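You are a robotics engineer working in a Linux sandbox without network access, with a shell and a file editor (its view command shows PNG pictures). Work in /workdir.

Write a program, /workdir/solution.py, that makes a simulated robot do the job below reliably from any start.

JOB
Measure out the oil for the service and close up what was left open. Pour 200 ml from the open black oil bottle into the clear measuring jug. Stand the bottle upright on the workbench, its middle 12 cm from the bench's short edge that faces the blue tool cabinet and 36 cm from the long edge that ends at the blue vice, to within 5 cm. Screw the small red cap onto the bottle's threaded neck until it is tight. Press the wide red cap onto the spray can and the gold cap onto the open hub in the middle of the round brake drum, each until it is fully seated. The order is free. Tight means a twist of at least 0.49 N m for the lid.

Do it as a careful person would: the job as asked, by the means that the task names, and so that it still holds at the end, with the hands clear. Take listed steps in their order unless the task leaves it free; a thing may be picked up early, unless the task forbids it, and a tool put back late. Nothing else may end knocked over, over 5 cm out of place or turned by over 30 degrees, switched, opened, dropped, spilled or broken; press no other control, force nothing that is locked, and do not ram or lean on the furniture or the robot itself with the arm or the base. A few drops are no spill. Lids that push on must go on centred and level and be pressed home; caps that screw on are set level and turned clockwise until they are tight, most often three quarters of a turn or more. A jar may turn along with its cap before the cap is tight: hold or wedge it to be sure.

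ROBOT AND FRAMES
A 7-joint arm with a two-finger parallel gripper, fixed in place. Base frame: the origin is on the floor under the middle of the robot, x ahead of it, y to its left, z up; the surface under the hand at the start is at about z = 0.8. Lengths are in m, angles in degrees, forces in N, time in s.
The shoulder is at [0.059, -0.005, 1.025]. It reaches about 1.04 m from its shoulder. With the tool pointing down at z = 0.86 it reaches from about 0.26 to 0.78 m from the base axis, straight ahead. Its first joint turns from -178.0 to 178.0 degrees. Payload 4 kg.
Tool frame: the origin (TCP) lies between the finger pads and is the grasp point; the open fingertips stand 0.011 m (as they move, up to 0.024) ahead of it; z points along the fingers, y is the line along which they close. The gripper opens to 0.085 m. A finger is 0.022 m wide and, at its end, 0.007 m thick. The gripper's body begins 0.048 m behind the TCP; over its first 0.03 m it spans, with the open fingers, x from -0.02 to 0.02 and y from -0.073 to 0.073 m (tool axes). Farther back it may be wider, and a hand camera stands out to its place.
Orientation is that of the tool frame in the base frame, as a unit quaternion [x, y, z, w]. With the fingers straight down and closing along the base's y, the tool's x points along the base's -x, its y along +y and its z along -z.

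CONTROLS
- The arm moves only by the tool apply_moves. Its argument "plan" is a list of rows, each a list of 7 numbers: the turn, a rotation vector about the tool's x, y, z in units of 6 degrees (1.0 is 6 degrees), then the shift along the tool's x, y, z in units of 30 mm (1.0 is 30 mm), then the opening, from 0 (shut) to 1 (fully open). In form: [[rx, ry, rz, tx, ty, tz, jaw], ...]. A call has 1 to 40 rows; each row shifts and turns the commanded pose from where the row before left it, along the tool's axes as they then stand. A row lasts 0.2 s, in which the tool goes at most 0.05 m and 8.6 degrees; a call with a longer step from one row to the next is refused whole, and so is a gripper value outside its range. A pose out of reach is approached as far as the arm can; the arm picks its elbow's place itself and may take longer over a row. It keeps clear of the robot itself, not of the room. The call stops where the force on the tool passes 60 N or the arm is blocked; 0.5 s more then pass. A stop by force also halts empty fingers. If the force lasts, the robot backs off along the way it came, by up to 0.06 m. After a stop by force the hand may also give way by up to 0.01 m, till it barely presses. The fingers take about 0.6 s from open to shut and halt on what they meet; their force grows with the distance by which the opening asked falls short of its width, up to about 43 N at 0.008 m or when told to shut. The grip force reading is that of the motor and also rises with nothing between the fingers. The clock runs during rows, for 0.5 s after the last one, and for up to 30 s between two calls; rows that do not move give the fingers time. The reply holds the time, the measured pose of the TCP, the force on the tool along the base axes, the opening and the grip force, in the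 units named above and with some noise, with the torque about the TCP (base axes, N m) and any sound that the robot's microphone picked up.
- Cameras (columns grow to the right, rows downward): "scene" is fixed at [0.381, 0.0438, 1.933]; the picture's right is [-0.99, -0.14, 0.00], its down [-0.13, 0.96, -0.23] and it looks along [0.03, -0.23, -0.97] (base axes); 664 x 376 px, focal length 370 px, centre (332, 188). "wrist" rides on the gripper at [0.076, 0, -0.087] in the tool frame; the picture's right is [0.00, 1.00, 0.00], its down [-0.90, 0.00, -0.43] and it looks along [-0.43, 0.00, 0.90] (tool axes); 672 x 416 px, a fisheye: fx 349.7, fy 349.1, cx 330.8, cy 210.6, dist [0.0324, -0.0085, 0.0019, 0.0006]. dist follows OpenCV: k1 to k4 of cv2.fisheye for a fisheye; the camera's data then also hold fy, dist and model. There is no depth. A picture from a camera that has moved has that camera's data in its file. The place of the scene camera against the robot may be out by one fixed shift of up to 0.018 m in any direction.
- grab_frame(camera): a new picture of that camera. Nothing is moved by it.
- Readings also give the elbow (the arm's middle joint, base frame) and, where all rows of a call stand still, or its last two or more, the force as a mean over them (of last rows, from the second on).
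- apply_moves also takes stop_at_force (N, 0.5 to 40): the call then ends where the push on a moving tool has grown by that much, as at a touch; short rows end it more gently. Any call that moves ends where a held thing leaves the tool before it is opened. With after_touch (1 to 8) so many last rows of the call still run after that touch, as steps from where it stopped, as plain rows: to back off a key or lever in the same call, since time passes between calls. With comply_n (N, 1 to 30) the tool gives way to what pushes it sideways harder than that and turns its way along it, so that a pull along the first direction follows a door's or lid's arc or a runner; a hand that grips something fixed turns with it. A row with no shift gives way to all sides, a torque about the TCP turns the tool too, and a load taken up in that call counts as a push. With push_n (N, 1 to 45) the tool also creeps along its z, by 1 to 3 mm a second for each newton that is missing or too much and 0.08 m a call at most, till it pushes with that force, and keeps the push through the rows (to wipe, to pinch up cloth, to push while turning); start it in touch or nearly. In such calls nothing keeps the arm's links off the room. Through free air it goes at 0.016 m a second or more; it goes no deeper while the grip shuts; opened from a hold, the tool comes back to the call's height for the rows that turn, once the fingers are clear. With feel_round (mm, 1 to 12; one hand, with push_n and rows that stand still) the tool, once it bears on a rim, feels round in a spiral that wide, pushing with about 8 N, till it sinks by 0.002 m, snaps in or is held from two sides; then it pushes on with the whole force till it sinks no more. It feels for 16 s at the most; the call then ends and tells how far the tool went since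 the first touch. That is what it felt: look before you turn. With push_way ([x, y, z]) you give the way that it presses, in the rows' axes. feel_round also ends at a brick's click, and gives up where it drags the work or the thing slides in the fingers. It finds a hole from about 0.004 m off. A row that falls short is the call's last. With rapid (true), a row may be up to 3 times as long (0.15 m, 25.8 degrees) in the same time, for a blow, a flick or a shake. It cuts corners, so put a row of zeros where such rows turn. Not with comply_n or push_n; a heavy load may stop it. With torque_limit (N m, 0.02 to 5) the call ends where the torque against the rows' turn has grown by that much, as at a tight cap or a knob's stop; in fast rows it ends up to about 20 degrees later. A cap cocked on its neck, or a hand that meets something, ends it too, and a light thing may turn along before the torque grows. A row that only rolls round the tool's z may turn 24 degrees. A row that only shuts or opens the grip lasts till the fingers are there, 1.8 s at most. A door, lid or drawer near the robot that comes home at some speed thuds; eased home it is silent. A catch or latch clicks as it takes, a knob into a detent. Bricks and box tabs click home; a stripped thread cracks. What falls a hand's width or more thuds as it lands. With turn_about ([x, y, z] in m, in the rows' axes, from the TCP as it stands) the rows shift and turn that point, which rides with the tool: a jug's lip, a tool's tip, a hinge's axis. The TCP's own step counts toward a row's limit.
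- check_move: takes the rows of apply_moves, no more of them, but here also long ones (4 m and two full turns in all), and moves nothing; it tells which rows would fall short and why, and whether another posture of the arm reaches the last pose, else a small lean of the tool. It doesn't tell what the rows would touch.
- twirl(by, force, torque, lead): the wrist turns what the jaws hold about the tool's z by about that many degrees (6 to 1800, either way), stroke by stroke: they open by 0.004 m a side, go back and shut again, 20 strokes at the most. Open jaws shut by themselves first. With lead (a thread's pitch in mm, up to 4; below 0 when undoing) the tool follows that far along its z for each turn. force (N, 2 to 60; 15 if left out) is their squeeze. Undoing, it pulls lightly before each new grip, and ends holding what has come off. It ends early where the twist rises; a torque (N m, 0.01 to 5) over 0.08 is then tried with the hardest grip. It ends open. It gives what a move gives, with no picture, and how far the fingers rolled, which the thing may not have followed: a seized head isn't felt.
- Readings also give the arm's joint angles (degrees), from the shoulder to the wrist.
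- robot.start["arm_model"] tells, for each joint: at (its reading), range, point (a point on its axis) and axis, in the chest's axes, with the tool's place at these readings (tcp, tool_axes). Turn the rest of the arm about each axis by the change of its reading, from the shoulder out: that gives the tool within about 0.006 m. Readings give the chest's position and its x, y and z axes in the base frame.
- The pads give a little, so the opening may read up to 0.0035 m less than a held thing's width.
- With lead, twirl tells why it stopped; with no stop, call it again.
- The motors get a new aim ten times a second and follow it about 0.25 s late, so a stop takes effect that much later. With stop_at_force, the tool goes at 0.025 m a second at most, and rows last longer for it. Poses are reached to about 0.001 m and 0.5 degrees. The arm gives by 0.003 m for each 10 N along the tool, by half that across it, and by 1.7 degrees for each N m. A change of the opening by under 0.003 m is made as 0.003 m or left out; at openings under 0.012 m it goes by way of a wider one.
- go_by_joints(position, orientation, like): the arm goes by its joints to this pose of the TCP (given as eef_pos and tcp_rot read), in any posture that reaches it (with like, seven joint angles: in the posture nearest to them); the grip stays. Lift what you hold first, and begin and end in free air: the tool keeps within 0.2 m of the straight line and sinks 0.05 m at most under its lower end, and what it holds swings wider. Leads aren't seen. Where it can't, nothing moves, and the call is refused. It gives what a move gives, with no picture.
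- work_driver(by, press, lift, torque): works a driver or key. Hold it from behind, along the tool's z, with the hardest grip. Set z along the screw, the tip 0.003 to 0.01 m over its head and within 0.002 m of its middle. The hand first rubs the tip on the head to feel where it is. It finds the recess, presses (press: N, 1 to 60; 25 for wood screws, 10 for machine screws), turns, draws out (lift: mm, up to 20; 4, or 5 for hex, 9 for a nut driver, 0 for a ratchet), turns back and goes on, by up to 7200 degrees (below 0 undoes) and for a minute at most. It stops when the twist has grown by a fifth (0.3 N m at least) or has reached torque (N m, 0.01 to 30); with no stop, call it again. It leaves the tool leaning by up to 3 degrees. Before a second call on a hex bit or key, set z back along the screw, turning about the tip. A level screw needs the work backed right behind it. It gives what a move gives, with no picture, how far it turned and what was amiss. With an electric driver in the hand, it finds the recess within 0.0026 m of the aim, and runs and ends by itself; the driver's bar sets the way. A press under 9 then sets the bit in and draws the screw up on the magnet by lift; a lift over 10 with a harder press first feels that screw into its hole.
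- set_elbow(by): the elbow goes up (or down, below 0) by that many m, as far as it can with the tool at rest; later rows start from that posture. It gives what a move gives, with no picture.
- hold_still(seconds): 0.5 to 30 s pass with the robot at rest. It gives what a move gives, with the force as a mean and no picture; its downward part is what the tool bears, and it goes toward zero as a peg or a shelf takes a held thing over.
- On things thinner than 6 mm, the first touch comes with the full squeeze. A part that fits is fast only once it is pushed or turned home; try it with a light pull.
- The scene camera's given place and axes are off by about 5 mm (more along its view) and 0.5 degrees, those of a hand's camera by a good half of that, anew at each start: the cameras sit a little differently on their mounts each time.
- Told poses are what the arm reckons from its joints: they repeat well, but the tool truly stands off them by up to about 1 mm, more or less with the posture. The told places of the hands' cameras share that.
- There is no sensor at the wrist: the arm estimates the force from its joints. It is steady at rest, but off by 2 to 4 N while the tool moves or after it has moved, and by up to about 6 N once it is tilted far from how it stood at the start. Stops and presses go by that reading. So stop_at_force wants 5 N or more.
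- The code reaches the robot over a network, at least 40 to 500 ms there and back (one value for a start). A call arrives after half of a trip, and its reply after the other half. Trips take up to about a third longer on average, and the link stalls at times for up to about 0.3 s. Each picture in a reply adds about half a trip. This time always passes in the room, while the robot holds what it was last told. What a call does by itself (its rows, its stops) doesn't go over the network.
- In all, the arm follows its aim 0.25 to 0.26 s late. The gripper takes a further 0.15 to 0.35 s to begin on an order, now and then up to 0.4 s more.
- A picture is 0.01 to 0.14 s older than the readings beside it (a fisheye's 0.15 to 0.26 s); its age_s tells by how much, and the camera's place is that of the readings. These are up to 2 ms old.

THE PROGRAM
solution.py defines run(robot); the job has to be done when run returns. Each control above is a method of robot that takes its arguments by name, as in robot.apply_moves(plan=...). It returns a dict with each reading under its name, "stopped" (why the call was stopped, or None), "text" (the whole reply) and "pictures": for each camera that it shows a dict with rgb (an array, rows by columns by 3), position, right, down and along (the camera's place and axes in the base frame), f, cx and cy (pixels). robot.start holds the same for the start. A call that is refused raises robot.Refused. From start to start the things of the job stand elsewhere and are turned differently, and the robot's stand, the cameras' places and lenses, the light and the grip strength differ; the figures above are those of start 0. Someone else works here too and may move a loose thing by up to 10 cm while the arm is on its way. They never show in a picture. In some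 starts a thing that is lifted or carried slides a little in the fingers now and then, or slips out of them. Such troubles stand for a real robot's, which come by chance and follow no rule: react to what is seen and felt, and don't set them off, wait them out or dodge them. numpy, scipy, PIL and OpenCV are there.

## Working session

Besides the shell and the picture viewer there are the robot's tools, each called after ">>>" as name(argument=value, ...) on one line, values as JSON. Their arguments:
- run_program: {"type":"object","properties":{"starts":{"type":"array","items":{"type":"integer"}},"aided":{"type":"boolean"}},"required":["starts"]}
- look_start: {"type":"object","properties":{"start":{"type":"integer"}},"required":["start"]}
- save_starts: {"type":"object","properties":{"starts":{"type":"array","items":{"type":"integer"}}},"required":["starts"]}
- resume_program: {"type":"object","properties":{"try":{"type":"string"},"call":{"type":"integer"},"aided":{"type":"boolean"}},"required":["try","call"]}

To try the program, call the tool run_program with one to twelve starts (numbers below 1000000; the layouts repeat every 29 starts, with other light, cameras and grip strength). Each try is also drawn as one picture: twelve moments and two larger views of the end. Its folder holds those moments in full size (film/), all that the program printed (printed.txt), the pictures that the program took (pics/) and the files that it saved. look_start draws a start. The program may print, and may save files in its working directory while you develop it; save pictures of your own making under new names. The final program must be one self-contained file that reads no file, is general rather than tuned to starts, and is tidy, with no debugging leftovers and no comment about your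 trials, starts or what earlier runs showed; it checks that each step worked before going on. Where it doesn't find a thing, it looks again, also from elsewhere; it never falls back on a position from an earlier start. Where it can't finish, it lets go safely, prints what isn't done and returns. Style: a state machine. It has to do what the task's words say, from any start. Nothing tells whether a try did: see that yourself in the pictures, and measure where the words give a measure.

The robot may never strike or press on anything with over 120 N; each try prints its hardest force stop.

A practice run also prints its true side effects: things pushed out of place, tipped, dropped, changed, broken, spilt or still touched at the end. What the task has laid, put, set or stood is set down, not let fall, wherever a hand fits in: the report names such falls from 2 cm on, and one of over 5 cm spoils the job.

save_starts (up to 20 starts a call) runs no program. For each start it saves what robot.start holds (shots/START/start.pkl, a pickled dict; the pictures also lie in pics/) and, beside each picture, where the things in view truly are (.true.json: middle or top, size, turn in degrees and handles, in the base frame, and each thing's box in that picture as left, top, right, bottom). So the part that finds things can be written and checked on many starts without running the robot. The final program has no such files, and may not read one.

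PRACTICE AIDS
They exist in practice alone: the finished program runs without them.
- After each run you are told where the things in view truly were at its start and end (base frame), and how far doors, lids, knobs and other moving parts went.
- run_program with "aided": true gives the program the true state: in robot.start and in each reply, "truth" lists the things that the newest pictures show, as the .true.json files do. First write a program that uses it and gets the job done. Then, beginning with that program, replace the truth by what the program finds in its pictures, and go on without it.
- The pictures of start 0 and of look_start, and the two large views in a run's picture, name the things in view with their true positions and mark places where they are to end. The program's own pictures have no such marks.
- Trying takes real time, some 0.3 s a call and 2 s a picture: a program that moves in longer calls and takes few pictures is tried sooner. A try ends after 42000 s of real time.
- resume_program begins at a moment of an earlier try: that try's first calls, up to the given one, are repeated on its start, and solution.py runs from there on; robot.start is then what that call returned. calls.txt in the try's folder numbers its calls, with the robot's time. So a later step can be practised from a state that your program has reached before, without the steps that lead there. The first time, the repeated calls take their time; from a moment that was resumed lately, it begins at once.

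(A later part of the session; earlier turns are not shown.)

>>> run_program(starts=[23,6,0,17,5,2], aided=true)

```text
start 23: the program ran to its end; ended at 819 s after 486 calls; force stops 0; side effects: brake drum/cap tipped; picture: runs/059_start23/film.png
truly, at the start (base frame, m): motor oil bottle middle [0.374, 0.316, 0.911], turned 173.0 degrees; measuring jug middle [0.408, 0.463, 0.872], turned 75.0 degrees; workbench top top [0.65, 0.43, 0.8], turned 180.0 degrees; penetrating oil can middle [0.63, 0.366, 0.881], turned -18.0 degrees; brake drum middle [0.807, -0.001, 0.834], turned 135.0 degrees; spark plug middle [0.59, 0.22, 0.843], turned -166.0 degrees; vice jaw middle [0.34, 0.0, 0.87], slid to -0.0 (shut 0.0, open 0.08); lid middle [0.53, 0.11, 0.811], turned 180.0 degrees; mower cylinder head middle [0.59, 0.22, 0.818], turned -166.0 degrees; vice screw bar middle [0.265, 0.0, 0.846], turned to -0.0 degrees (shut 0.0, open 200.0)
truly, at the end (base frame, m): 
truly, parts that move: vice jaw slides from 0 (shut) to 80 (open) mm: -0 at the start, -0 to -0 on the way, -0 at the end; vice screw bar turns from 0 (shut) to 200 (open) degrees: -0 at the start, -0 to -0 on the way, -0 at the end; first side latch turns from 0 (shut) to 80 (open) degrees: 55 at the start, 55 to 55 on the way, 55 at the end

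start 6: the program ran to its end; ended at 802 s after 470 calls; force stops 0; side effects: brake drum/cap tipped; picture: runs/059_start6/film.png
truly, at the start (base frame, m): motor oil bottle middle [0.261, 0.075, 0.911], turned 87.0 degrees; measuring jug middle [0.482, 0.264, 0.872], turned 87.0 degrees; workbench top top [0.55, 0.23, 0.8], turned 180.0 degrees; penetrating oil can middle [0.638, 0.161, 0.881], turned -61.0 degrees; brake drum middle [0.803, -0.208, 0.834], turned 177.0 degrees; vice jaw middle [0.239, -0.2, 0.87], slid to -0.0 (shut 0.0, open 0.08); vice screw bar middle [0.165, -0.2, 0.846], turned to -0.0 degrees (shut 0.0, open 200.0); grease cap middle [0.53, -0.21, 0.815], turned 180.0 degrees; lid middle [0.43, -0.09, 0.811], turned 180.0 degrees
truly, at the end (base frame, m): motor oil bottle middle [0.261, 0.075, 0.911], turned 87.0 degrees; measuring jug middle [0.482, 0.264, 0.872], turned 87.0 degrees; workbench top top [0.55, 0.23, 0.8], turned 180.0 degrees; penetrating oil can middle [0.638, 0.161, 0.881], turned -61.0 degrees; brake drum middle [0.803, -0.208, 0.834], turned 177.0 degrees; spark plug middle [0.49, 0.02, 0.843], turned -166.0 degrees; lid middle [0.43, -0.09, 0.811], turned 180.0 degrees; mower cylinder head middle [0.49, 0.02, 0.818], turned -166.0 degrees; grease cap middle [0.608, -0.12, 0.815], turned -83.0 degrees; vice jaw middle [0.239, -0.2, 0.87], slid to -0.0 (shut 0.0, open 0.08)
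truly, parts that move: vice jaw slides from 0 (shut) to 80 (open) mm: -0 at the start, -0 to -0 on the way, -0 at the end; vice screw bar turns from 0 (shut) to 200 (open) degrees: -0 at the start, -0 to -0 on the way, -0 at the end; first side latch turns from 0 (shut) to 80 (open) degrees: 55 at the start, 55 to 55 on the way, 55 at the end; second front latch turns from 0 (shut) to 80 (open) degrees: 55 at the start, 55 to 55 on the way, 55 at the end

start 0: the program ran to its end; ended at 839 s after 511 calls; force stops 0; side effects: brake drum/cap tipped; picture: runs/059_start0/film.png
truly, at the start (base frame, m): motor oil bottle middle [0.397, 0.014, 0.911], turned 45.0 degrees; measuring jug middle [0.591, -0.133, 0.872], turned -31.0 degrees; workbench top top [0.552, -0.226, 0.8], turned 135.0 degrees; penetrating oil can middle [0.61, -0.374, 0.881], turned 79.0 degrees; brake drum middle [0.433, -0.663, 0.834], turned 7.0 degrees; spark plug middle [0.361, -0.332, 0.843], turned 149.0 degrees; mower cylinder head middle [0.361, -0.332, 0.818], turned 149.0 degrees; lid middle [0.24, -0.368, 0.811], turned 135.0 degrees
truly, at the end (base frame, m): motor oil bottle middle [0.397, 0.014, 0.911], turned 45.0 degrees; measuring jug middle [0.591, -0.133, 0.872], turned -31.0 degrees; workbench top top [0.552, -0.226, 0.8], turned 135.0 degrees; penetrating oil can middle [0.61, -0.374, 0.881], turned 79.0 degrees; brake drum middle [0.433, -0.663, 0.834], turned 7.0 degrees; spark plug middle [0.361, -0.332, 0.843], turned 149.0 degrees; lid middle [0.24, -0.368, 0.811], turned 135.0 degrees; mower cylinder head middle [0.361, -0.332, 0.818], turned 149.0 degrees; grease cap middle [0.314, -0.495, 0.815], turned 70.0 degrees; wheel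 nut middle [0.394, -0.632, 0.856], turned 7.0 degrees; vice jaw middle [0.028, -0.311, 0.87], slid to -0.0 (shut 0.0, open 0.08)
truly, parts that move: vice jaw slides from 0 (shut) to 80 (open) mm: -0 at the start, -0 to -0 on the way, -0 at the end; first side latch turns from 0 (shut) to 80 (open) degrees: 55 at the start, 55 to 55 on the way, 55 at the end; vice screw bar turns from 0 (shut) to 200 (open) degrees: -0 at the start, -0 to -0 on the way, -0 at the end

start 17: the program ran to its end; ended at 811 s after 513 calls; force stops 0; side effects: brake drum/cap tipped; picture: runs/059_start17/film.png
truly, at the start (base frame, m): motor oil bottle middle [0.533, -0.255, 0.911], turned 0.0 degrees; measuring jug middle [0.699, -0.554, 0.872], turned 1.0 degrees; workbench top top [0.63, -0.55, 0.8], turned 90.0 degrees; penetrating oil can middle [0.545, -0.561, 0.881], turned -45.0 degrees; brake drum middle [0.259, -0.733, 0.834], turned -154.0 degrees; vice jaw middle [0.2, -0.239, 0.87], slid to -0.0 (shut 0.0, open 0.08); vice screw bar middle [0.2, -0.165, 0.846], turned to -0.0 degrees (shut 0.0, open 200.0)
truly, at the end (base frame, m): 
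truly, parts that move: vice jaw slides from 0 (shut) to 80 (open) mm: -0 at the start, -0 to -0 on the way, -0 at the end; vice screw bar turns from 0 (shut) to 200 (open) degrees: -0 at the start, -0 to -0 on the way, -0 at the end; first side latch turns from 0 (shut) to 80 (open) degrees: 55 at the start, 55 to 55 on the way, 55 at the end; second front latch turns from 0 (shut) to 80 (open) degrees: 55 at the start, 55 to 55 on the way, 55 at the end

start 5: the program ran to its end; ended at 840 s after 511 calls; force stops 0; side effects: brake drum/cap tipped; picture: runs/059_start5/film.png
truly, at the start (base frame, m): motor oil bottle middle [0.385, 0.242, 0.911], turned 179.0 degrees; measuring jug middle [0.389, 0.429, 0.872], turned 12.0 degrees; workbench top top [0.55, 0.33, 0.8], turned 180.0 degrees; penetrating oil can middle [0.615, 0.167, 0.881], turned -99.0 degrees; brake drum middle [0.76, -0.098, 0.834], turned -86.0 degrees; lid middle [0.43, 0.01, 0.811], turned 180.0 degrees; spark plug middle [0.49, 0.12, 0.843], turned -166.0 degrees; vice jaw middle [0.24, -0.1, 0.87], slid to -0.0 (shut 0.0, open 0.08); mower cylinder head middle [0.49, 0.12, 0.818], turned -166.0 degrees; vice screw bar middle [0.165, -0.1, 0.846], turned to -0.0 degrees (shut 0.0, open 200.0); grease cap middle [0.53, -0.11, 0.815], turned 180.0 degrees
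truly, at the end (base frame, m): 
truly, parts that move: vice jaw slides from 0 (shut) to 80 (open) mm: -0 at the start, -0 to -0 on the way, -0 at the end; vice screw bar turns from 0 (shut) to 200 (open) degrees: -0 at the start, -0 to -0 on the way, -0 at the end; first side latch turns from 0 (shut) to 80 (open) degrees: 55 at the start, 55 to 55 on the way, 55 at the end; second front latch turns from 0 (shut) to 80 (open) degrees: 55 at the start, 55 to 55 on the way, 55 at the end

start 2: the program ran to its end; ended at 1019 s after 473 calls; force stops 0; side effects: brake drum/cap tipped; brake drum/cap on the floor; picture: runs/059_start2/film.png
truly, at the start (base frame, m): motor oil bottle middle [0.395, -0.037, 0.911], turned 42.0 degrees; measuring jug middle [0.611, 0.045, 0.872], turned -62.0 degrees; workbench top top [0.693, -0.156, 0.8], turned 135.0 degrees; penetrating oil can middle [0.785, -0.091, 0.881], turned 143.0 degrees; brake drum middle [0.59, -0.559, 0.834], turned 124.0 degrees; vice jaw middle [0.169, -0.24, 0.87], slid to -0.0 (shut 0.0, open 0.08); vice screw bar middle [0.117, -0.187, 0.846], turned to -0.0 degrees (shut 0.0, open 200.0); lid middle [0.382, -0.297, 0.811], turned 135.0 degrees; grease cap middle [0.368, -0.453, 0.815], turned 135.0 degrees; spark plug middle [0.502, -0.262, 0.843], turned 149.0 degrees; mower cylinder head middle [0.502, -0.262, 0.818], turned 149.0 degrees
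truly, at the end (base frame, m): motor oil bottle middle [0.395, -0.037, 0.911], turned 42.0 degrees; measuring jug middle [0.611, 0.045, 0.872], turned -62.0 degrees; workbench top top [0.693, -0.156, 0.8], turned 135.0 degrees; penetrating oil can middle [0.785, -0.091, 0.881], turned 143.0 degrees; brake drum middle [0.59, -0.559, 0.834], turned 124.0 degrees; wheel nut middle [0.599, -0.509, 0.856], turned 124.0 degrees; wheel nut middle [0.639, -0.568, 0.856], turned 124.0 degrees; wheel nut middle [0.541, -0.549, 0.856], turned 124.0 degrees; lid middle [0.7, -0.403, 0.823], turned 135.0 degrees; wheel nut middle [0.58, -0.608, 0.856], turned 124.0 degrees; first side latch middle [0.726, -0.59, 0.835], turned to 55.0 degrees (shut 0.0, open 80.0); spark plug middle [0.502, -0.262, 0.843], turned 149.0 degrees; mower cylinder head middle [0.502, -0.262, 0.818], turned 149.0 degrees; quarter drive deep socket middle [0.832, -0.581, 0.833], turned 135.0 degrees; thick extension bar middle [0.844, -0.388, 0.807], turned 147.0 degrees; star screwdriver bit middle [0.738, -0.689, 0.825], turned 135.0 degrees
truly, parts that move: vice jaw slides from 0 (shut) to 80 (open) mm: -0 at the start, -0 to -0 on the way, -0 at the end; vice screw bar turns from 0 (shut) to 200 (open) degrees: -0 at the start, -0 to -0 on the way, -0 at the end; first side latch turns from 0 (shut) to 80 (open) degrees: 55 at the start, 55 to 55 on the way, 55 at the end; second front latch turns from 0 (shut) to 80 (open) degrees: 55 at the start, 55 to 55 on the way, 55 at the end
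```

```bash
cd /workdir; for s in 23 6 0 17 5 2; do echo == $s; grep -E "EXP|TROUBLE|spot gold cap moved [0-9]{2}" runs/059_start$s/log.txt | sed -E 's/^ *[0-9.]+ +//; s/EXP //; s/v[0-9]+ spot gold cap (moved [0-9.]+).*/\1/' | tr '\n' '|' | sed 's/|flip/\nflip/g' | cut -c1-260; echo; done
```

```text
== 23
now 0 true 0|release tilt 115 z 0.847 lean 60 camera up False|moved 31.9|now 180 true 174
flip (40, 0.03)|TROUBLE the hand can't get at the gold cap|TROUBLE the hand can't get at the gold cap|release tilt 174 z 0.817 lean 37 camera up True|now 180 true None
flip (44, 0.024)|TROUBLE the hand can't get at the gold cap|TROUBLE the hand can't get at the gold cap|now 180 true None
flip (34, 0.042)|TROUBLE the hand can't get at the gold cap|TROUBLE the hand can't get at the gold cap|now 180 true None
flip (38, 0.036)|TROUBLE the hand can't get at the gold cap|TROUBLE the hand can't get at the gold cap|now 180 true None
flip (40, 0.03)|TROUBLE the hand can't get at the gold cap|TROUBLE the hand can't get at the gold cap|now 180 true None
flip (44, 0.024)|TROUBLE the hand can't get at the gold cap|TROUBLE the hand can't get at the gold cap|now 180 true None
flip (34, 0.042)|TROUBLE the hand can't get at the gold cap|TROUBLE the hand can't get at the gold cap|now 180 true None
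flip (38, 0.036)|TROUBLE the hand can't get at the gold cap|TROUBLE the hand can't get at the gold cap|now 180 true None
flip (40, 0.03)|TROUBLE the hand can't get at the gold cap|TROUBLE the hand can't get at the gold cap|now 180 true None
flip (44, 0.024)|TROUBLE the hand can't get at the gold cap|TROUBLE the hand can't get at the gold cap|now 180 true None
flip (34, 0.042)|TROUBLE the hand can't get at the gold cap|TROUBLE the hand can't get at the gold cap|now 180 true None
flip (38, 0.036)|TROUBLE the hand can't get at the gold cap|TROUBLE the hand can't get at the gold cap|now 180 true None
flip (40, 0.03)|TROUBLE the hand can't get at the gold cap|TROUBLE the hand can't get at the gold cap|now 180 true None
flip (44, 0.024)|TROUBLE the hand can't get at the gold cap|TROUBLE the hand can't get at the gold cap|now 180 true None
flip (34, 0.042)|TROUBLE the hand can't get at the gold cap|TROUBLE the hand can't get at the gold cap|now 180 true None
flip (38, 0.036)|TROUBLE the hand can't get at the gold cap|TROUBLE the hand can't get at the gold cap|now 180 true None
flip (40, 0.03)|TROUBLE the hand can't get at the gold cap|TROUBLE the hand can't get at the gold cap|now 180 true None
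flip (44, 0.024)|TROUBLE the hand can't get at the gold cap|TROUBLE the hand can't get at the gold cap|

== 6
now 0 true 0|release tilt 115 z 0.849 lean 70 camera up True|moved 35.9|now 180 true 180
flip (38, 0.036)|TROUBLE the hand can't get at the gold cap|TROUBLE the hand can't get at the gold cap|release tilt 180 z 0.815 lean 38 camera up True|now 180 true 180
flip (40, 0.03)|TROUBLE the hand can't get at the gold cap|TROUBLE the hand can't get at the gold cap|release tilt 180 z 0.815 lean 37 camera up True|now 180 true 180
flip (44, 0.024)|TROUBLE the hand can't get at the gold cap|TROUBLE the hand can't get at the gold cap|release tilt 180 z 0.815 lean 37 camera up True|now 180 true 180
flip (34, 0.042)|TROUBLE the hand can't get at the gold cap|TROUBLE the hand can't get at the gold cap|release tilt 180 z 0.815 lean 38 camera up True|now 180 true 180
flip (38, 0.036)|TROUBLE the hand can't get at the gold cap|TROUBLE the hand can't get at the gold cap|release tilt 180 z 0.815 lean 38 camera up True|now 180 true 180
flip (40, 0.03)|TROUBLE the hand can't get at the gold cap|TROUBLE the hand can't get at the gold cap|release tilt 180 z 0.815 lean 38 camera up True|now 180 true 180
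flip (44, 0.024)|TROUBLE the hand can't get at the gold cap|TROUBLE the hand can't get at the gold cap|release tilt 180 z 0.815 lean 37 camera up True|now 180 true 180
flip (34, 0.042)|TROUBLE the hand can't get at the gold cap|TROUBLE the hand can't get at the gold cap|release tilt 180 z 0.815 lean 37 camera up True|now 180 true 180
flip (38, 0.036)|TROUBLE the hand can't get at the gold cap|TROUBLE the hand can't get at the gold cap|release tilt 180 z 0.815 lean 37 camera up True|now 180 true 180
flip (40, 0.03)|TROUBLE the hand can't get at the gold cap|TROUBLE the hand can't get at the gold cap|release tilt 180 z 0.815 lean 38 camera up True|now 180 true 180
flip (44, 0.024)|TROUBLE the hand can't get at the gold cap|TROUBLE the hand can't get at the gold cap|release tilt 180 z 0.815 lean 37 camera up True|now 180 true 180
flip (34, 0.042)|TROUBLE the hand can't get at the gold cap|TROUBLE the hand can't get at the gold cap|release tilt 180 z 0.815 lean 38 camera up True|now 180 true 180
flip (38, 0.036)|TROUBLE the hand can't get at the gold cap|TROUBLE the hand can't get at the gold cap|release tilt 180 z 0.815 lean 37 camera up True|now 180 true 180
flip (40, 0.03)|TROUBLE the hand can't get at the gold cap|TROUBLE the hand can't get at the gold cap|release tilt 180 z 0.815 lean 37 camera up True|now 180 true 180
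flip (44, 0.024)|TROUBLE the hand can't get at the gold cap|TROUBLE the hand can't get at the gold cap|release tilt 180 z 0.815 lean 37 camera up True|now 180 true 180
flip (34, 0.042)|TROUBLE the hand can't get at the gold cap|TROUBLE the hand can't get at the gold cap|release tilt 180 z 0.815 lean 38 camera up True|now 180 true 180
flip (38, 0.036)|TROUBLE the hand can't get at the gold cap|TROUBLE the hand can't get at the gold cap|release tilt 180 z 0.815 lean 37 camera up True|

== 0
now 0 true 0|release tilt 115 z 0.849 lean 70 camera up True|moved 48.7|now 180 true 180
flip (44, 0.024)|TROUBLE the hand can't get at the gold cap|TROUBLE the hand can't get at the gold cap|release tilt 180 z 0.815 lean 38 camera up True|now 180 true 180
flip (34, 0.042)|TROUBLE the hand can't get at the gold cap|TROUBLE the hand can't get at the gold cap|release tilt 180 z 0.815 lean 38 camera up True|now 180 true 180
flip (38, 0.036)|TROUBLE the hand can't get at the gold cap|TROUBLE the hand can't get at the gold cap|release tilt 180 z 0.815 lean 38 camera up True|now 180 true 180
flip (40, 0.03)|TROUBLE the hand can't get at the gold cap|TROUBLE the hand can't get at the gold cap|release tilt 180 z 0.815 lean 37 camera up True|now 180 true 180
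flip (44, 0.024)|TROUBLE the hand can't get at the gold cap|TROUBLE the hand can't get at the gold cap|release tilt 180 z 0.815 lean 37 camera up True|now 180 true 180
flip (34, 0.042)|TROUBLE the hand can't get at the gold cap|TROUBLE the hand can't get at the gold cap|release tilt 180 z 0.815 lean 37 camera up True|now 180 true 180
flip (38, 0.036)|TROUBLE the hand can't get at the gold cap|TROUBLE the hand can't get at the gold cap|release tilt 180 z 0.815 lean 37 camera up True|now 180 true 180
flip (40, 0.03)|TROUBLE the hand can't get at the gold cap|TROUBLE the hand can't get at the gold cap|release tilt 180 z 0.815 lean 37 camera up True|now 180 true 180
flip (44, 0.024)|TROUBLE the hand can't get at the gold cap|TROUBLE the hand can't get at the gold cap|release tilt 180 z 0.815 lean 38 camera up True|now 180 true 180
flip (34, 0.042)|TROUBLE the hand can't get at the gold cap|TROUBLE the hand can't get at the gold cap|release tilt 180 z 0.815 lean 38 camera up True|now 180 true 180
flip (38, 0.036)|TROUBLE the hand can't get at the gold cap|TROUBLE the hand can't get at the gold cap|release tilt 180 z 0.815 lean 37 camera up True|now 180 true 180
flip (40, 0.03)|TROUBLE the hand can't get at the gold cap|TROUBLE the hand can't get at the gold cap|release tilt 180 z 0.815 lean 37 camera up True|now 180 true 180
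flip (44, 0.024)|TROUBLE the hand can't get at the gold cap|TROUBLE the hand can't get at the gold cap|release tilt 180 z 0.815 lean 37 camera up True|now 180 true 180
flip (34, 0.042)|TROUBLE the hand can't get at the gold cap|TROUBLE the hand can't get at the gold cap|release tilt 180 z 0.815 lean 38 camera up True|now 180 true 180
flip (38, 0.036)|TROUBLE the hand can't get at the gold cap|TROUBLE the hand can't get at the gold cap|release tilt 180 z 0.815 lean 38 camera up True|now 180 true 180
flip (40, 0.03)|TROUBLE the hand can't get at the gold cap|TROUBLE the hand can't get at the gold cap|release tilt 180 z 0.815 lean 38 camera up True|now 180 true 180
flip (44, 0.024)|TROUBLE the hand can't get at the gold cap|TROUBLE the hand can't get at the gold cap|release tilt 180 z 0.815 lean 38 camera up True|now 180 true 180
flip (34, 0.042)|TROUBLE the hand can't get at the gold cap|TROUBLE the hand can't get at the gold cap|release tilt 180 z 0.815 lean 37 camera up True|now 180 true 180
flip (38, 0.036)|TROUBLE the hand can't get at the gold cap|TROUBLE the hand can't get at the gold cap|release tilt 180 z 0.815 lean 37 camera up True|

== 17
now 0 true 0|release tilt 115 z 0.85 lean 70 camera up True|moved 46.4|now 180 true 178
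flip (34, 0.042)|TROUBLE the hand can't get at the gold cap|TROUBLE the hand can't get at the gold cap|release tilt 178 z 0.816 lean 37 camera up True|now 180 true None
flip (38, 0.036)|TROUBLE the hand can't get at the gold cap|TROUBLE the hand can't get at the gold cap|now 180 true None
flip (40, 0.03)|TROUBLE the hand can't get at the gold cap|TROUBLE the hand can't get at the gold cap|now 180 true None
flip (44, 0.024)|TROUBLE the hand can't get at the gold cap|TROUBLE the hand can't get at the gold cap|now 180 true None
flip (34, 0.042)|TROUBLE the hand can't get at the gold cap|TROUBLE the hand can't get at the gold cap|now 180 true None
flip (38, 0.036)|TROUBLE the hand can't get at the gold cap|TROUBLE the hand can't get at the gold cap|now 180 true None
flip (40, 0.03)|TROUBLE the hand can't get at the gold cap|TROUBLE the hand can't get at the gold cap|now 180 true None
flip (44, 0.024)|TROUBLE the hand can't get at the gold cap|TROUBLE the hand can't get at the gold cap|now 180 true None
flip (34, 0.042)|TROUBLE the hand can't get at the gold cap|TROUBLE the hand can't get at the gold cap|now 180 true None
flip (38, 0.036)|TROUBLE the hand can't get at the gold cap|TROUBLE the hand can't get at the gold cap|now 180 true None
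flip (40, 0.03)|TROUBLE the hand can't get at the gold cap|TROUBLE the hand can't get at the gold cap|now 180 true None
flip (44, 0.024)|TROUBLE the hand can't get at the gold cap|TROUBLE the hand can't get at the gold cap|now 180 true None
flip (34, 0.042)|TROUBLE the hand can't get at the gold cap|TROUBLE the hand can't get at the gold cap|now 180 true None
flip (38, 0.036)|TROUBLE the hand can't get at the gold cap|TROUBLE the hand can't get at the gold cap|now 180 true None
flip (40, 0.03)|TROUBLE the hand can't get at the gold cap|TROUBLE the hand can't get at the gold cap|now 180 true None
flip (44, 0.024)|TROUBLE the hand can't get at the gold cap|TROUBLE the hand can't get at the gold cap|now 180 true None
flip (34, 0.042)|TROUBLE the hand can't get at the gold cap|TROUBLE the hand can't get at the gold cap|now 180 true None
flip (38, 0.036)|TROUBLE the hand can't get at the gold cap|TROUBLE the hand can't get at the gold cap|now 180 true None
flip (40, 0.03)|TROUBLE the hand can't get at the gold cap|TROUBLE the hand can't get at the gold cap|

== 5
now 0 true 0|TROUBLE the arm was stopped on its way: the held thing left the tool; the commanded pose is now the measured one|release tilt 131 z 0.835 lean 70 camera up True|now 180 true None
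flip (34, 0.042)|TROUBLE the hand can't get at the gold cap|TROUBLE the hand can't get at the gold cap|now 180 true None
flip (38, 0.036)|TROUBLE the hand can't get at the gold cap|TROUBLE the hand can't get at the gold cap|now 180 true None
flip (40, 0.03)|TROUBLE the hand can't get at the gold cap|TROUBLE the hand can't get at the gold cap|now 180 true None
flip (44, 0.024)|TROUBLE the hand can't get at the gold cap|TROUBLE the hand can't get at the gold cap|now 180 true None
flip (34, 0.042)|TROUBLE the hand can't get at the gold cap|TROUBLE the hand can't get at the gold cap|now 180 true None
flip (38, 0.036)|TROUBLE the hand can't get at the gold cap|TROUBLE the hand can't get at the gold cap|now 180 true None
flip (40, 0.03)|TROUBLE the hand can't get at the gold cap|TROUBLE the hand can't get at the gold cap|now 180 true None
flip (44, 0.024)|TROUBLE the hand can't get at the gold cap|TROUBLE the hand can't get at the gold cap|now 180 true None
flip (34, 0.042)|TROUBLE the hand can't get at the gold cap|TROUBLE the hand can't get at the gold cap|now 180 true None
flip (38, 0.036)|TROUBLE the hand can't get at the gold cap|TROUBLE the hand can't get at the gold cap|now 180 true None
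flip (40, 0.03)|TROUBLE the hand can't get at the gold cap|TROUBLE the hand can't get at the gold cap|now 180 true None
flip (44, 0.024)|TROUBLE the hand can't get at the gold cap|TROUBLE the hand can't get at the gold cap|now 180 true None
flip (34, 0.042)|TROUBLE the hand can't get at the gold cap|TROUBLE the hand can't get at the gold cap|now 180 true None
flip (38, 0.036)|TROUBLE the hand can't get at the gold cap|TROUBLE the hand can't get at the gold cap|now 180 true None
flip (40, 0.03)|TROUBLE the hand can't get at the gold cap|TROUBLE the hand can't get at the gold cap|now 180 true None
flip (44, 0.024)|TROUBLE the hand can't get at the gold cap|TROUBLE the hand can't get at the gold cap|now 180 true None
flip (34, 0.042)|TROUBLE the hand can't get at the gold cap|TROUBLE the hand can't get at the gold cap|now 180 true None
flip (38, 0.036)|TROUBLE the hand can't get at the gold cap|TROUBLE the hand can't get at the gold cap|

== 2
now 0 true 0|TROUBLE the arm was stopped on its way: the held thing left the tool; the commanded pose is now the measured one|TROUBLE the gold cap has not been found|TROUBLE the gold cap has not been found|TROUBLE the gold cap has not been found|
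```

```bash
cd /workdir; ls; ls dev | head -200; wc -l dev/p[0-9]_*.py; cat dev/build.sh
```

```text
__pycache__
dev
pics
runs
shots
solution.py
start0
bak
bak2
bak3
bak4
base0.py
build.sh
cam0.py
dbg1.py
dbg2.py
dbg3.py
dry.py
dryall.py
e60.py
e61.py
e62.py
e63.py
e64.py
e65.py
e66.py
e67.py
e68.py
e69.py
ed.py
exp1.py
exp10.py
exp11.py
exp12.py
exp13.py
exp14.py
exp15.py
exp16.py
exp17.py
exp18.py
exp19.py
exp2.py
exp20.py
exp21.py
exp3.py
exp4.py
exp5.py
exp6.py
exp7.py
exp8.py
exp9.py
grid.py
kin0.py
layouts.json
lib.py
m_scene0.png
m_scene1.png
m_scene2.png
m_wrist0.png
m_wrist1.png
m_wrist2.png
mklay.py
mkresume.py
mont.py
old_p6.txt
p1_geometry.py
p2_motion.py
p3_view.py
p4_find.py
p5_eye.py
p6_job.py
pk.py
plan29.py
show.py
solution_045.py
sv.py
t1.py
t10.py
t11.py
t12.py
t13.py
t14.py
t15.py
t16.py
t2.py
t20.py
t21.py
t22.py
t23.py
t24.py
t25.py
t26.py
t27.py
t28.py
t29.py
t3.py
t30.py
t31.py
t32.py
t33.py
t34.py
t35.py
t36.py
t37.py
t38.py
t39.py
t4.py
t40.py
t41.py
t42.py
t43.py
t44.py
t45.py
t46.py
t47.py
t48.py
t49.py
t5.py
t50.py
t51.py
t52.py
t53.py
t54.py
t55.py
t56.py
t57.py
t58.py
t59.py
t6.py
t60.py
t7.py
t8.py
t9.py
tr.py
v.png
v0.png
v1.png
v2.png
v_bottle.png
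v_can.png
v_drum.png
v_jug.png
v_vice.png
x_cal.py
x_log.py
x_nopour.py
x_oilviews.py
x_plans.py
x_reach.py
x_resume.py
x_survey.py
x_t.py
x_truth.py
x_weigh.py
   110 dev/p1_geometry.py
   357 dev/p2_motion.py
   192 dev/p3_view.py
   327 dev/p4_find.py
   326 dev/p5_eye.py
   774 dev/p6_job.py
  2086 total
#!/bin/bash
# usage: build.sh [extra files]  -> /workdir/solution.py
cd /workdir/dev && cat p[0-9]_*.py "$@" > ../solution.py && python3 -m py_compile ../solution.py
```

```bash
cd /workdir; sed -n 1,420p dev/p6_job.py
```

```text
# --------------------------------------------------------------------------------------------------------- oil

OIL_WANTED, OIL_NEWTONS_PER_ML = 200, 0.00853
DRY_TILT, STEEPEST = 55, 102
# The millilitres that the bottle keeps at each tilt, with a broad side down.
TILTS = (0, 45, 60, 65, 70, 73, 76, 78, 80, 82, 94, STEEPEST)
KEPT = (949, 940, 913, 890, 852, 817, 765, 717, 648, 564, 84, 0)


class Gauge:
    """Reckons how much oil has run out, by weighing many guesses of the bottle's fill and of the flow."""

    def __init__(self, poured=0.0, left=None):
        """Begins with what is in the jug, and with what an earlier gauge took to be left in the bottle."""
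        guesses = np.meshgrid(np.arange(150.0, 940, 3), np.geomspace(8, 26, 9), (0.85, 0.93, 1, 1.08, 1.16))
        self.left, self.briskness, self.scale = (guess.ravel() for guess in guesses)
        self.out = np.full(len(self.left), poured)
        self.misfit = ((self.left - left) / 25) ** 2 if left else 0 * self.left
        self.time, self.rest = 0.0, []

    def excess(self, tilt):
        """What each guess has over the lip's level."""
        return np.maximum(0, self.scale * (self.left - np.interp(tilt, TILTS, KEPT)))

    def flow(self, tilt):
        return self.briskness * (self.excess(tilt) / 100) ** 1.5

    def advance(self, tilt, time):
        """Lets the oil run at this tilt up to a time."""
        for _ in range(8):
            flowed = self.flow(tilt) * max(0, time - self.time) / 8
            self.out, self.left = self.out + flowed, self.left - flowed / self.scale
        self.time = max(time, self.time)

    def weigh(self, newtons):
        """Takes in a force reading. Only those of one rest can be compared, since any move shifts them."""
        self.rest.append(newtons / OIL_NEWTONS_PER_ML - self.out)

    def misfits(self):
        return self.misfit + (len(self.rest) * np.var(self.rest, 0) / 3.0 ** 2 if self.rest else 0)

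    def end_rest(self):
        self.misfit, self.rest = self.misfits(), []

    def weights(self):
        misfits = self.misfits()
        weights = np.exp((misfits.min() - misfits) / 2)
        return weights / weights.sum()

    def poured(self, tilt, ahead):
        """The millilitres that will be in the jug so many seconds ahead."""
        return float(self.weights() @ (self.out + ahead * self.flow(tilt)))

    def head(self, tilt):
        return float(self.weights() @ self.excess(tilt))

    def remains(self):
        return float(self.weights() @ self.left)

    def tilt_for(self, excess):
        """The tilt at which this much, and hardly more, stands over the lip's level."""
        order = np.argsort(self.left)
        most = self.left[order][np.searchsorted(np.cumsum(self.weights()[order]), 0.97)]
        return float(np.interp(most - excess, KEPT[::-1], TILTS[::-1]))


# --------------------------------------------------------------------------------------------------------- job

# How a thing is held: its width as the jaws read it, the opening asked, the fingers' height over its foot.
Hold = namedtuple("Hold", "width ask low")
HOLDS = {"gold cap": Hold(0.0496, 0, 0.012), "wide cap": Hold(0.0625, 0.056, 0.012),
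         "small cap": Hold(0.0393, 0, 0.003), "can": Hold(0.066, 0.06, 0.108), "bottle": Hold(0.033, 0, 0.199)}
SIDE_HOLD, FALLEN_GOLD_HOLD = Hold(0.0552, 0, 0.125), Hold(0.053, 0, 0.012)
# Where the hand can't stand a cap upright: the tilts and the heights over the bench at which it may be left instead.
# The red caps then lie on their sides; the gold one, which can't, topples onto its foot.
HALFWAY = {"wide cap": [(90, 0)], "small cap": [(90, 0)], "gold cap": [(44, 0.018), (48, 0.018), (52, 0.018)]}
# Each thing that is carried, as balls about its foot.
LOADS = {"gold cap": np.array([[0, 0, 0.015, 0.028]]), "wide cap": np.array([[0, 0, 0.022, 0.036]]),
         "small cap": np.array([[0, 0, 0.011, 0.021]]),
         "can": np.array([[0, 0, z, 0.033] for z in (0.02, 0.055, 0.09, 0.128)]),
         "bottle": np.array([[x, 0, z, 0.029] for x in (-0.032, 0, 0.032) for z in (0.02, 0.052, 0.084, 0.116, 0.148)]
                            + [[0, 0, 0.2, 0.022]])}
KILOGRAMS = {"gold cap": 0.05, "wide cap": 0.01, "small cap": 0.01, "can": 0.3, "bottle": 0.78}
# Where a cap is tried, about the place at which its seat was seen.
TAPS = [np.zeros(3), *circle(0.0013, 6), *circle(0.0025, 12)]
OPEN = 0.085
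TIGHT_TORQUE = 0.49
GOAL_FROM_CORNER = np.array([-0.12, -0.36, 0])
WEDGE_FROM_VICE = np.array([-0.092, -0.035, 0])
DUTIES = {"gold cap": "the gold cap is not pressed home on the hub",
          "wide cap": "the wide cap is not pressed home on the spray can",
          "oil": "the oil is not measured out",
          "small cap": "the small cap is not tight on the bottle",
          "bottle": "the bottle does not stand at its place"}
AFTER = {"small cap": "oil", "bottle": "small cap"}
# The failures after which a duty is given up. Those with an empty hand count twice, as they tend to recur.
PATIENCE = 10


def top_grip(name, azimuth, lean):
    """The tool's pose that holds a round thing from above, about the thing's foot."""
    hold, rot = HOLDS[name], leaning(azimuth, lean)
    edge = 0.011 * min(1, lean / 25)
    height = hold.low + (0.011 - edge) * np.sin(np.radians(lean))
    return height * UP - rot @ [-edge, 0, fingertip(hold.width)], rot


def side_grip(end, pitch):
    """The tool's pose that holds the bottle by its broad faces, coming from one end."""
    return SIDE_HOLD.low * UP - 0.026 * heading(end), leaning(end, 90 - pitch)


def tip_grip(name, tilt, azimuth, lean, width):
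    """The tool's pose, about the foot of a fallen cap, that takes it with the very fingertips."""
    rot = turn([0, 1, 0], -tilt) @ leaning(azimuth, lean)
    pinch = 0.008 if name == "gold cap" and tilt > 135 else SHAPES[name].height / 2
    return pinch * UP - (fingertip(width) + 0.011 - SHAPES[name].height / 2) * rot[:, 2], rot


def tipped(jug, way, side, tilt):
    """The bottle's pose when it tips toward the azimuth way, one broad side down, its lip over the jug."""
    rot = turn(UP, way + 90 * side) @ turn([1, 0, 0], side * tilt)
    height = np.interp(tilt, (0, 30, 45, 60, 75, 100), (0.315, 0.285, 0.26, 0.235, 0.21, 0.195))
    lip = jug + height * UP - np.interp(tilt, (0, 30, 45), (0.11, 0.05, 0.02)) * heading(way)
    return lip - rot @ [0, -side * 0.0165, 0.21], rot


def standing(grip, foot, azimuth):
    """The tool's pose, facing the azimuth, at which a thing in this grip stands upright on a place."""
    return chain((foot, turn(UP, azimuth - facing(grip[1]))), grip)


def as_load(name, pose):
    """A thing's balls in the tool frame, given its pose there."""
    balls = LOADS[name]
    masses = np.full(len(balls), KILOGRAMS[name] / len(balls))
    return np.column_stack([balls[:, :3] @ pose[1].T + pose[0], balls[:, 3], masses])


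def ways_to_take(name, pose, grips, back=0.0):
    """Paths down to each grip on a thing and up again, beginning where the fingers are well above it."""
    top, paths = max((part @ pose[1][2]).max() for part in SHAPES[name].parts) + pose[0][2], []
    for grip in grips:
        tool = chain(pose, grip)
        before, lift = backed(tool, back), top - tool[0][2] + 0.06
        paths.append([raised(before, lift), raised(before, lift / 2), before, tool, raised(tool, 0.05)])
    return paths


def ways_down(poses, grip):
    """Paths that bring a thing in this grip down to each pose, and take the empty hand away."""
    downs = [chain(pose, grip) for pose in poses]
    return [[raised(down, 0.12), raised(down, 0.06), down] + [raised(backed(down, 0.02), by) for by in (0, 0.08, 0.17)]
            for down in downs]


def ways_to_pour(jug, grip):
    """Paths that tip the bottle over the jug, their costs, and for each the first arguments of tipped()."""
    choices = list(product([jug + lift * UP for lift in (0, 0.035, 0.07)], range(0, 360, 10), (1, -1)))
    tilts = np.linspace(0, STEEPEST, 8)
    return ([[chain(tipped(*choice, tilt), grip) for tilt in tilts] for choice in choices],
            [50 * (place - jug)[2] for place, _, _ in choices], choices)


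class Job:
    """The state machine. Each state is a method that returns the next state; a Trouble leads to recover."""

    def __init__(self, robot):
        self.robot, self.room = robot, Room()
        self.arm = Arm(robot, self.room)
        self.eye = Eye(robot, self.arm, self.room)
        self.oil, self.oil_left, self.oil_unread = 0.0, None, False
        self.todo, self.duty = list(DUTIES), "survey"
        self.seated = set()
        self.failures, self.moves = Counter(), Counter()
        self.can_stood = self.spout = None

    def run(self):
        state = self.survey
        while state:
            try:
                state = state()
            except (Trouble, self.robot.Refused, LookupError, ValueError) as trouble:
                print("%s: %s" % (state.__name__, trouble))
                self.failures[self.duty] += 1 if self.eye.held else 2
                state = self.recover if sum(self.failures.values()) < 8 * PATIENCE else None
        for duty in self.todo:
            print("Not done:", DUTIES[duty])

    # States: the course of the job

    def survey(self):
        """Finds the things on the bench, looking again from other places for those that are missed."""
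        self.duty = "survey"
        covered = self.seated | {CAPS[name].seat for name in self.seated - {"small cap"}}
        names = [name for name in LOOSE if name not in covered]
        for swing in (0, 12, -12):
            names = self.eye.survey(names, swing + 2 * self.failures["survey"])
            if not names:
                break
        return self.choose

    def choose(self):
        hopeful = [duty for duty in self.todo if self.failures[duty] < PATIENCE]
        ready = [duty for duty in hopeful if AFTER.get(duty) not in hopeful]
        if not ready:
            return self.finish
        self.duty = min(ready, key=lambda duty: (duty not in self.seated, self.failures[duty]))
        if self.duty in self.seated:
            return self.wedge if self.duty == "small cap" else self.check_cap
        if self.duty == "oil":
            return self.check_oil if self.oil_unread else self.take_bottle
        return self.check_bottle if self.duty == "bottle" else self.take_cap

    def recover(self):
        """Frees the hand of whatever it still holds, and begins anew with a look at the bench."""
        arm = self.arm
        arm.wait()
        name = next(iter(self.eye.held), None)
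        if name and arm.grips() and name not in self.seated:
            self.moves["unload"] += 1
            if self.moves["unload"] < 4:
                self.unload(name)
            else:
                arm.touch(raised(arm.pose, -0.5), 7)
        self.moves["unload"] = 0
        self.let_go()
        for _ in range(2):
            arm.rise(0.05)
        return self.survey if self.failures["survey"] < PATIENCE else self.finish

    def finish(self):
        self.arm.rise(0.05)

    # States: the caps

    def take_cap(self):
        name, cap = self.duty, CAPS[self.duty]
        seat = self.eye.place_of(cap.seat)
        pose = self.eye.look_at(name)
        if name != "small cap" and self.eye.on_seat(name):
            self.seated.add(name)
            return self.check_cap
        if slant(pose) > 1 or self.eye.perched(name):
            return self.fetch_cap
        grips, costs = [], []
        for lean in (0,) if name == "small cap" else (0, 15, 25, 35, 45, 55):
            grip = top_grip(name, 0, lean)
            onward = self.arm.price(self.ways_onto(seat, grip), skip=(cap.seat, name), load=as_load(name, undo(grip)))
            grips += [top_grip(name, azimuth, lean) for azimuth in AROUND]
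            costs += [onward + lean / 60] * len(AROUND)
        if min(costs) == np.inf:
            raise Trouble("the hand can't get at the %s" % cap.seat)
        if self.price_of_taking(name, pose, grips, costs) == np.inf:
            return self.take_cap if self.shift_can(name, grips, costs) else self.fetch_cap
        self.arm.sounds, self.moves["miss with " + name] = "", 0
        self.take(name, grips, costs, HOLDS[name])
        return self.set_cap

    def fetch_cap(self):
        """Brings a cap that has fallen over, or stands in an awkward place, to a free place and nearer to upright."""
        name, eye = self.duty, self.eye
        self.count(name, 14, "the %s does not come to stand upright" % name)
        pose, height, back = eye.things[name], SHAPES[name].height, 0.03 * eye.perched(name)
        ways = [(FALLEN_GOLD_HOLD if name == "gold cap" else HOLDS[name], (0, 180))]
        if tilt_of(pose) == 90 and not back:
            ways.append((Hold(height, height - 0.008, 0), (90, -90)))
        spins = [turn(UP, spin) for spin in (AROUND if back or is_level(pose) else (0,))]
        poses, prices = self.spare_poses(name)
        for hold, azimuths in ways:
            grips, costs, plain = [], [], []
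            for azimuth, lean in product(azimuths, (-52, -45, -35, 0, 20, 35, 45, 55, 68)):
                grip = tip_grip(name, slant(pose), azimuth, lean, hold.width)
                onward = self.arm.price(ways_down(poses, grip), prices, skip=(name, "bench"))
                for spin in spins:
                    grips.append(chain((np.zeros(3), spin), grip))
                    costs.append(onward + abs(lean) / 100 + 10 * abs(pose[1][2] @ grips[-1][1][:, 1]))
                    plain.append(grip)
            if self.price_of_taking(name, pose, grips, costs, back) < np.inf:
                self.hold(name, undo(plain[self.take(name, grips, costs, hold, back)]))
                self.put_down(name, poses, prices)
                return self.take_cap
        raise Trouble("the hand can't get at the %s" % name)

    def set_cap(self):
        arm, eye, name, cap = self.arm, self.eye, self.duty, CAPS[self.duty]
        paths = self.ways_onto(eye.place_of(cap.seat), undo(eye.held[name]))
        path = paths[arm.reach(paths, skip=(cap.seat,))]
        view = self.watch_load(name)
        moved = eye.spot(cap.seat, view)
        if moved is None:
            raise Trouble("the %s is not where it was" % cap.seat)
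        if moved > 0.015:
            self.count("follow " + cap.seat, 8, "the %s does not stay in place" % cap.seat)
            return self.set_cap
        foot = at(eye.place_of(cap.seat), cap.home)
        home = standing(undo(eye.held[name]), foot, facing(path[2][1]))
        arm.trace([raised(home, cap.rim - cap.home + 0.03)])
        if not self.lower_onto_seat(home):
            arm.withdraw(0.05)
            self.count("miss with " + name, 1, "the %s does not find its seat" % name)
            return self.set_cap
        if name == "small cap":
            self.seated.add(name)
            return self.run_down
        high = arm.p[2] > home[0][2] + cap.short
        arm.press(cap.push, 10)
        if high and "snap" not in arm.sounds:
            raise Trouble("the %s may be cocked" % name)
        self.seated.add(name)
        eye.note(name, (foot, LEVEL))
        self.let_go()
        arm.withdraw(0.08)
        return self.check_cap

    def check_cap(self):
        """A push-on cap is home when it shows on its seat and has been heard to snap."""
        self.seated.discard(self.duty)
        self.eye.look_at(self.duty)
        if not self.eye.perched(self.duty):
            raise Trouble("the %s has come off its seat" % self.duty)
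        self.seated.add(self.duty)
        if "snap" not in self.arm.sounds:
            return self.press_cap
        self.todo.remove(self.duty)
        return self.choose

    def press_cap(self):
        """Presses the cap home from above with the shut fingertips. One that won't go is taken off, to be set anew."""
        arm, name = self.arm, self.duty
        top = self.eye.place_of(name) + SHAPES[name].height * UP
        choices = [(azimuth, lean) for azimuth in AROUND for lean in (0, 15, 25, 35, 45)]
        paths = []
        for azimuth, lean in choices:
            rot = leaning(azimuth, lean)
            tool = top - rot @ [-0.011 * min(1, lean / 10), 0, fingertip(0.01)], rot
            paths.append([raised(tool, 0.06), raised(tool, 0.006), raised(tool, -0.01)])
        path = paths[arm.reach(paths, [lean / 60 for _, lean in choices], skip=(name, CAPS[name].seat))]
        arm.grip(0)
        arm.trace([path[1]], 0.02)
        for force in (15, 25, 35, 45):
            if "snap" not in arm.sounds:
                arm.press(force, 12)
        arm.withdraw(0.06)
        arm.grip(OPEN)
        if "snap" in arm.sounds:
            return self.check_cap
        self.seated.discard(name)
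        self.count("take off " + name, 4, "the %s does not snap home" % name)
        return self.fetch_cap

    def run_down(self):
        """Turns the small cap down its thread, until the bottle goes round with it."""
        arm, eye = self.arm, self.eye
        for _ in range(4):
            before = eye.things["bottle"]
            arm.roll([10] * 29, push_n=CAPS["small cap"].push)
            view = eye.past_load(eye.snap())
            guesses = [(before[0], turn(UP, yaw)) for yaw in range(0, 180, 20)]
            pose, quality = best_fit(SHAPES["bottle"], [view], guesses, level_spread(0.008, 12))
            if quality < SHAPES["bottle"].sure:
                raise Trouble("the bottle does not show under the hand")
            eye.note("bottle", pose)
            if abs(wrapped(azimuth_of(pose[1][:, 0]) - azimuth_of(before[1][:, 0]), 180)) > 8:
                self.let_go()
                arm.withdraw(0.05)
                return self.wedge
            arm.grip(0.06)
            arm.withdraw(0.0)
            arm.roll([-20] * 14 + [-10])
            arm.grip(0)
        raise Trouble("the small cap does not take the thread")

    def wedge(self):
        """Carries the bottle by its cap to the vice, whose back keeps it from turning, and tightens the cap there."""
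        arm, eye = self.arm, self.eye
        start, vice = eye.look_at("bottle"), eye.things["vice"]
        back = (start[0] if apart(start[0], self.goal()) < 0.025 else self.goal()), start[1]
        grips = [raised(top_grip("small cap", end, 0), CAPS["small cap"].home - 0.008) for end in (0, 180)]
        paths, costs, choices = [], [], []
        for grip in grips:
            for yaw in (90, -90):
                for lift, aside in ((0.022, 0.02), (0.022, 0.035), (0.022, 0.005), (0.05, 0.02), (0.1, 0.02)):
                    end = chain(vice, (WEDGE_FROM_VICE, turn(UP, yaw)))
                    near = end[0] + vice[1] @ [-aside, 0, 0], end[1]
                    far = near[0] + vice[1] @ [0, -0.07, 0], end[1]
                    way = [start, *line(start, far, count=5), *line(far, near, count=2), *line(near, far, count=2),
                           *line(far, back, count=5)]
                    way = [chain(raised(pose, lift), grip) for pose in way]
                    paths.append([raised(way[0], 0.03), *way[:8], rolled(way[7], 50), *way[7:]])
                    costs.append(20 * lift)
                    choices.append((grip, chain(end, grip)))
        index = arm.reach(paths, costs, skip=("bottle", "bench"), load=as_load("bottle", undo(grips[0])),
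                          laden=set(range(1, 18)) - {9}, wanted=0.015, least=0.002)
        path, (grip, snug) = paths[index], choices[index]
        if arm.touch(chain(start, grip), 10):
            raise Trouble("the hand met something on its way to the small cap")
        arm.grip(0)
        self.hold("bottle", undo(grip))
        self.check_hold("small cap", HOLDS["small cap"])
        arm.trace(path[1:9], 0.015, 5)
        self.watch_load("bottle")
        if np.linalg.norm(eye.held["bottle"][0] - undo(grip)[0]) > 0.008:
            raise Trouble("the bottle has slid in the fingers")
        tight = self.tighten(snug, vice[1])
        self.hold("bottle", rolled(eye.held["bottle"], facing(path[8][1]) - facing(arm.rot)))
        arm.trace([(path[12][0], arm.rot), *path[12:]], 0.012, 4)
        self.watch_load("bottle")
        self.set_down("bottle", standing(undo(eye.held["bottle"]), back[0], facing(arm.rot)))
        arm.withdraw(0.08)
        if not tight:
            raise Trouble("the small cap did not come tight")
        self.todo.remove("small cap")
        return self.choose

    # States: the bottle and the oil

    def check_bottle(self):
        if apart(self.eye.look_at("bottle")[0], self.goal()) > 0.038:
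            return self.take_bottle
```

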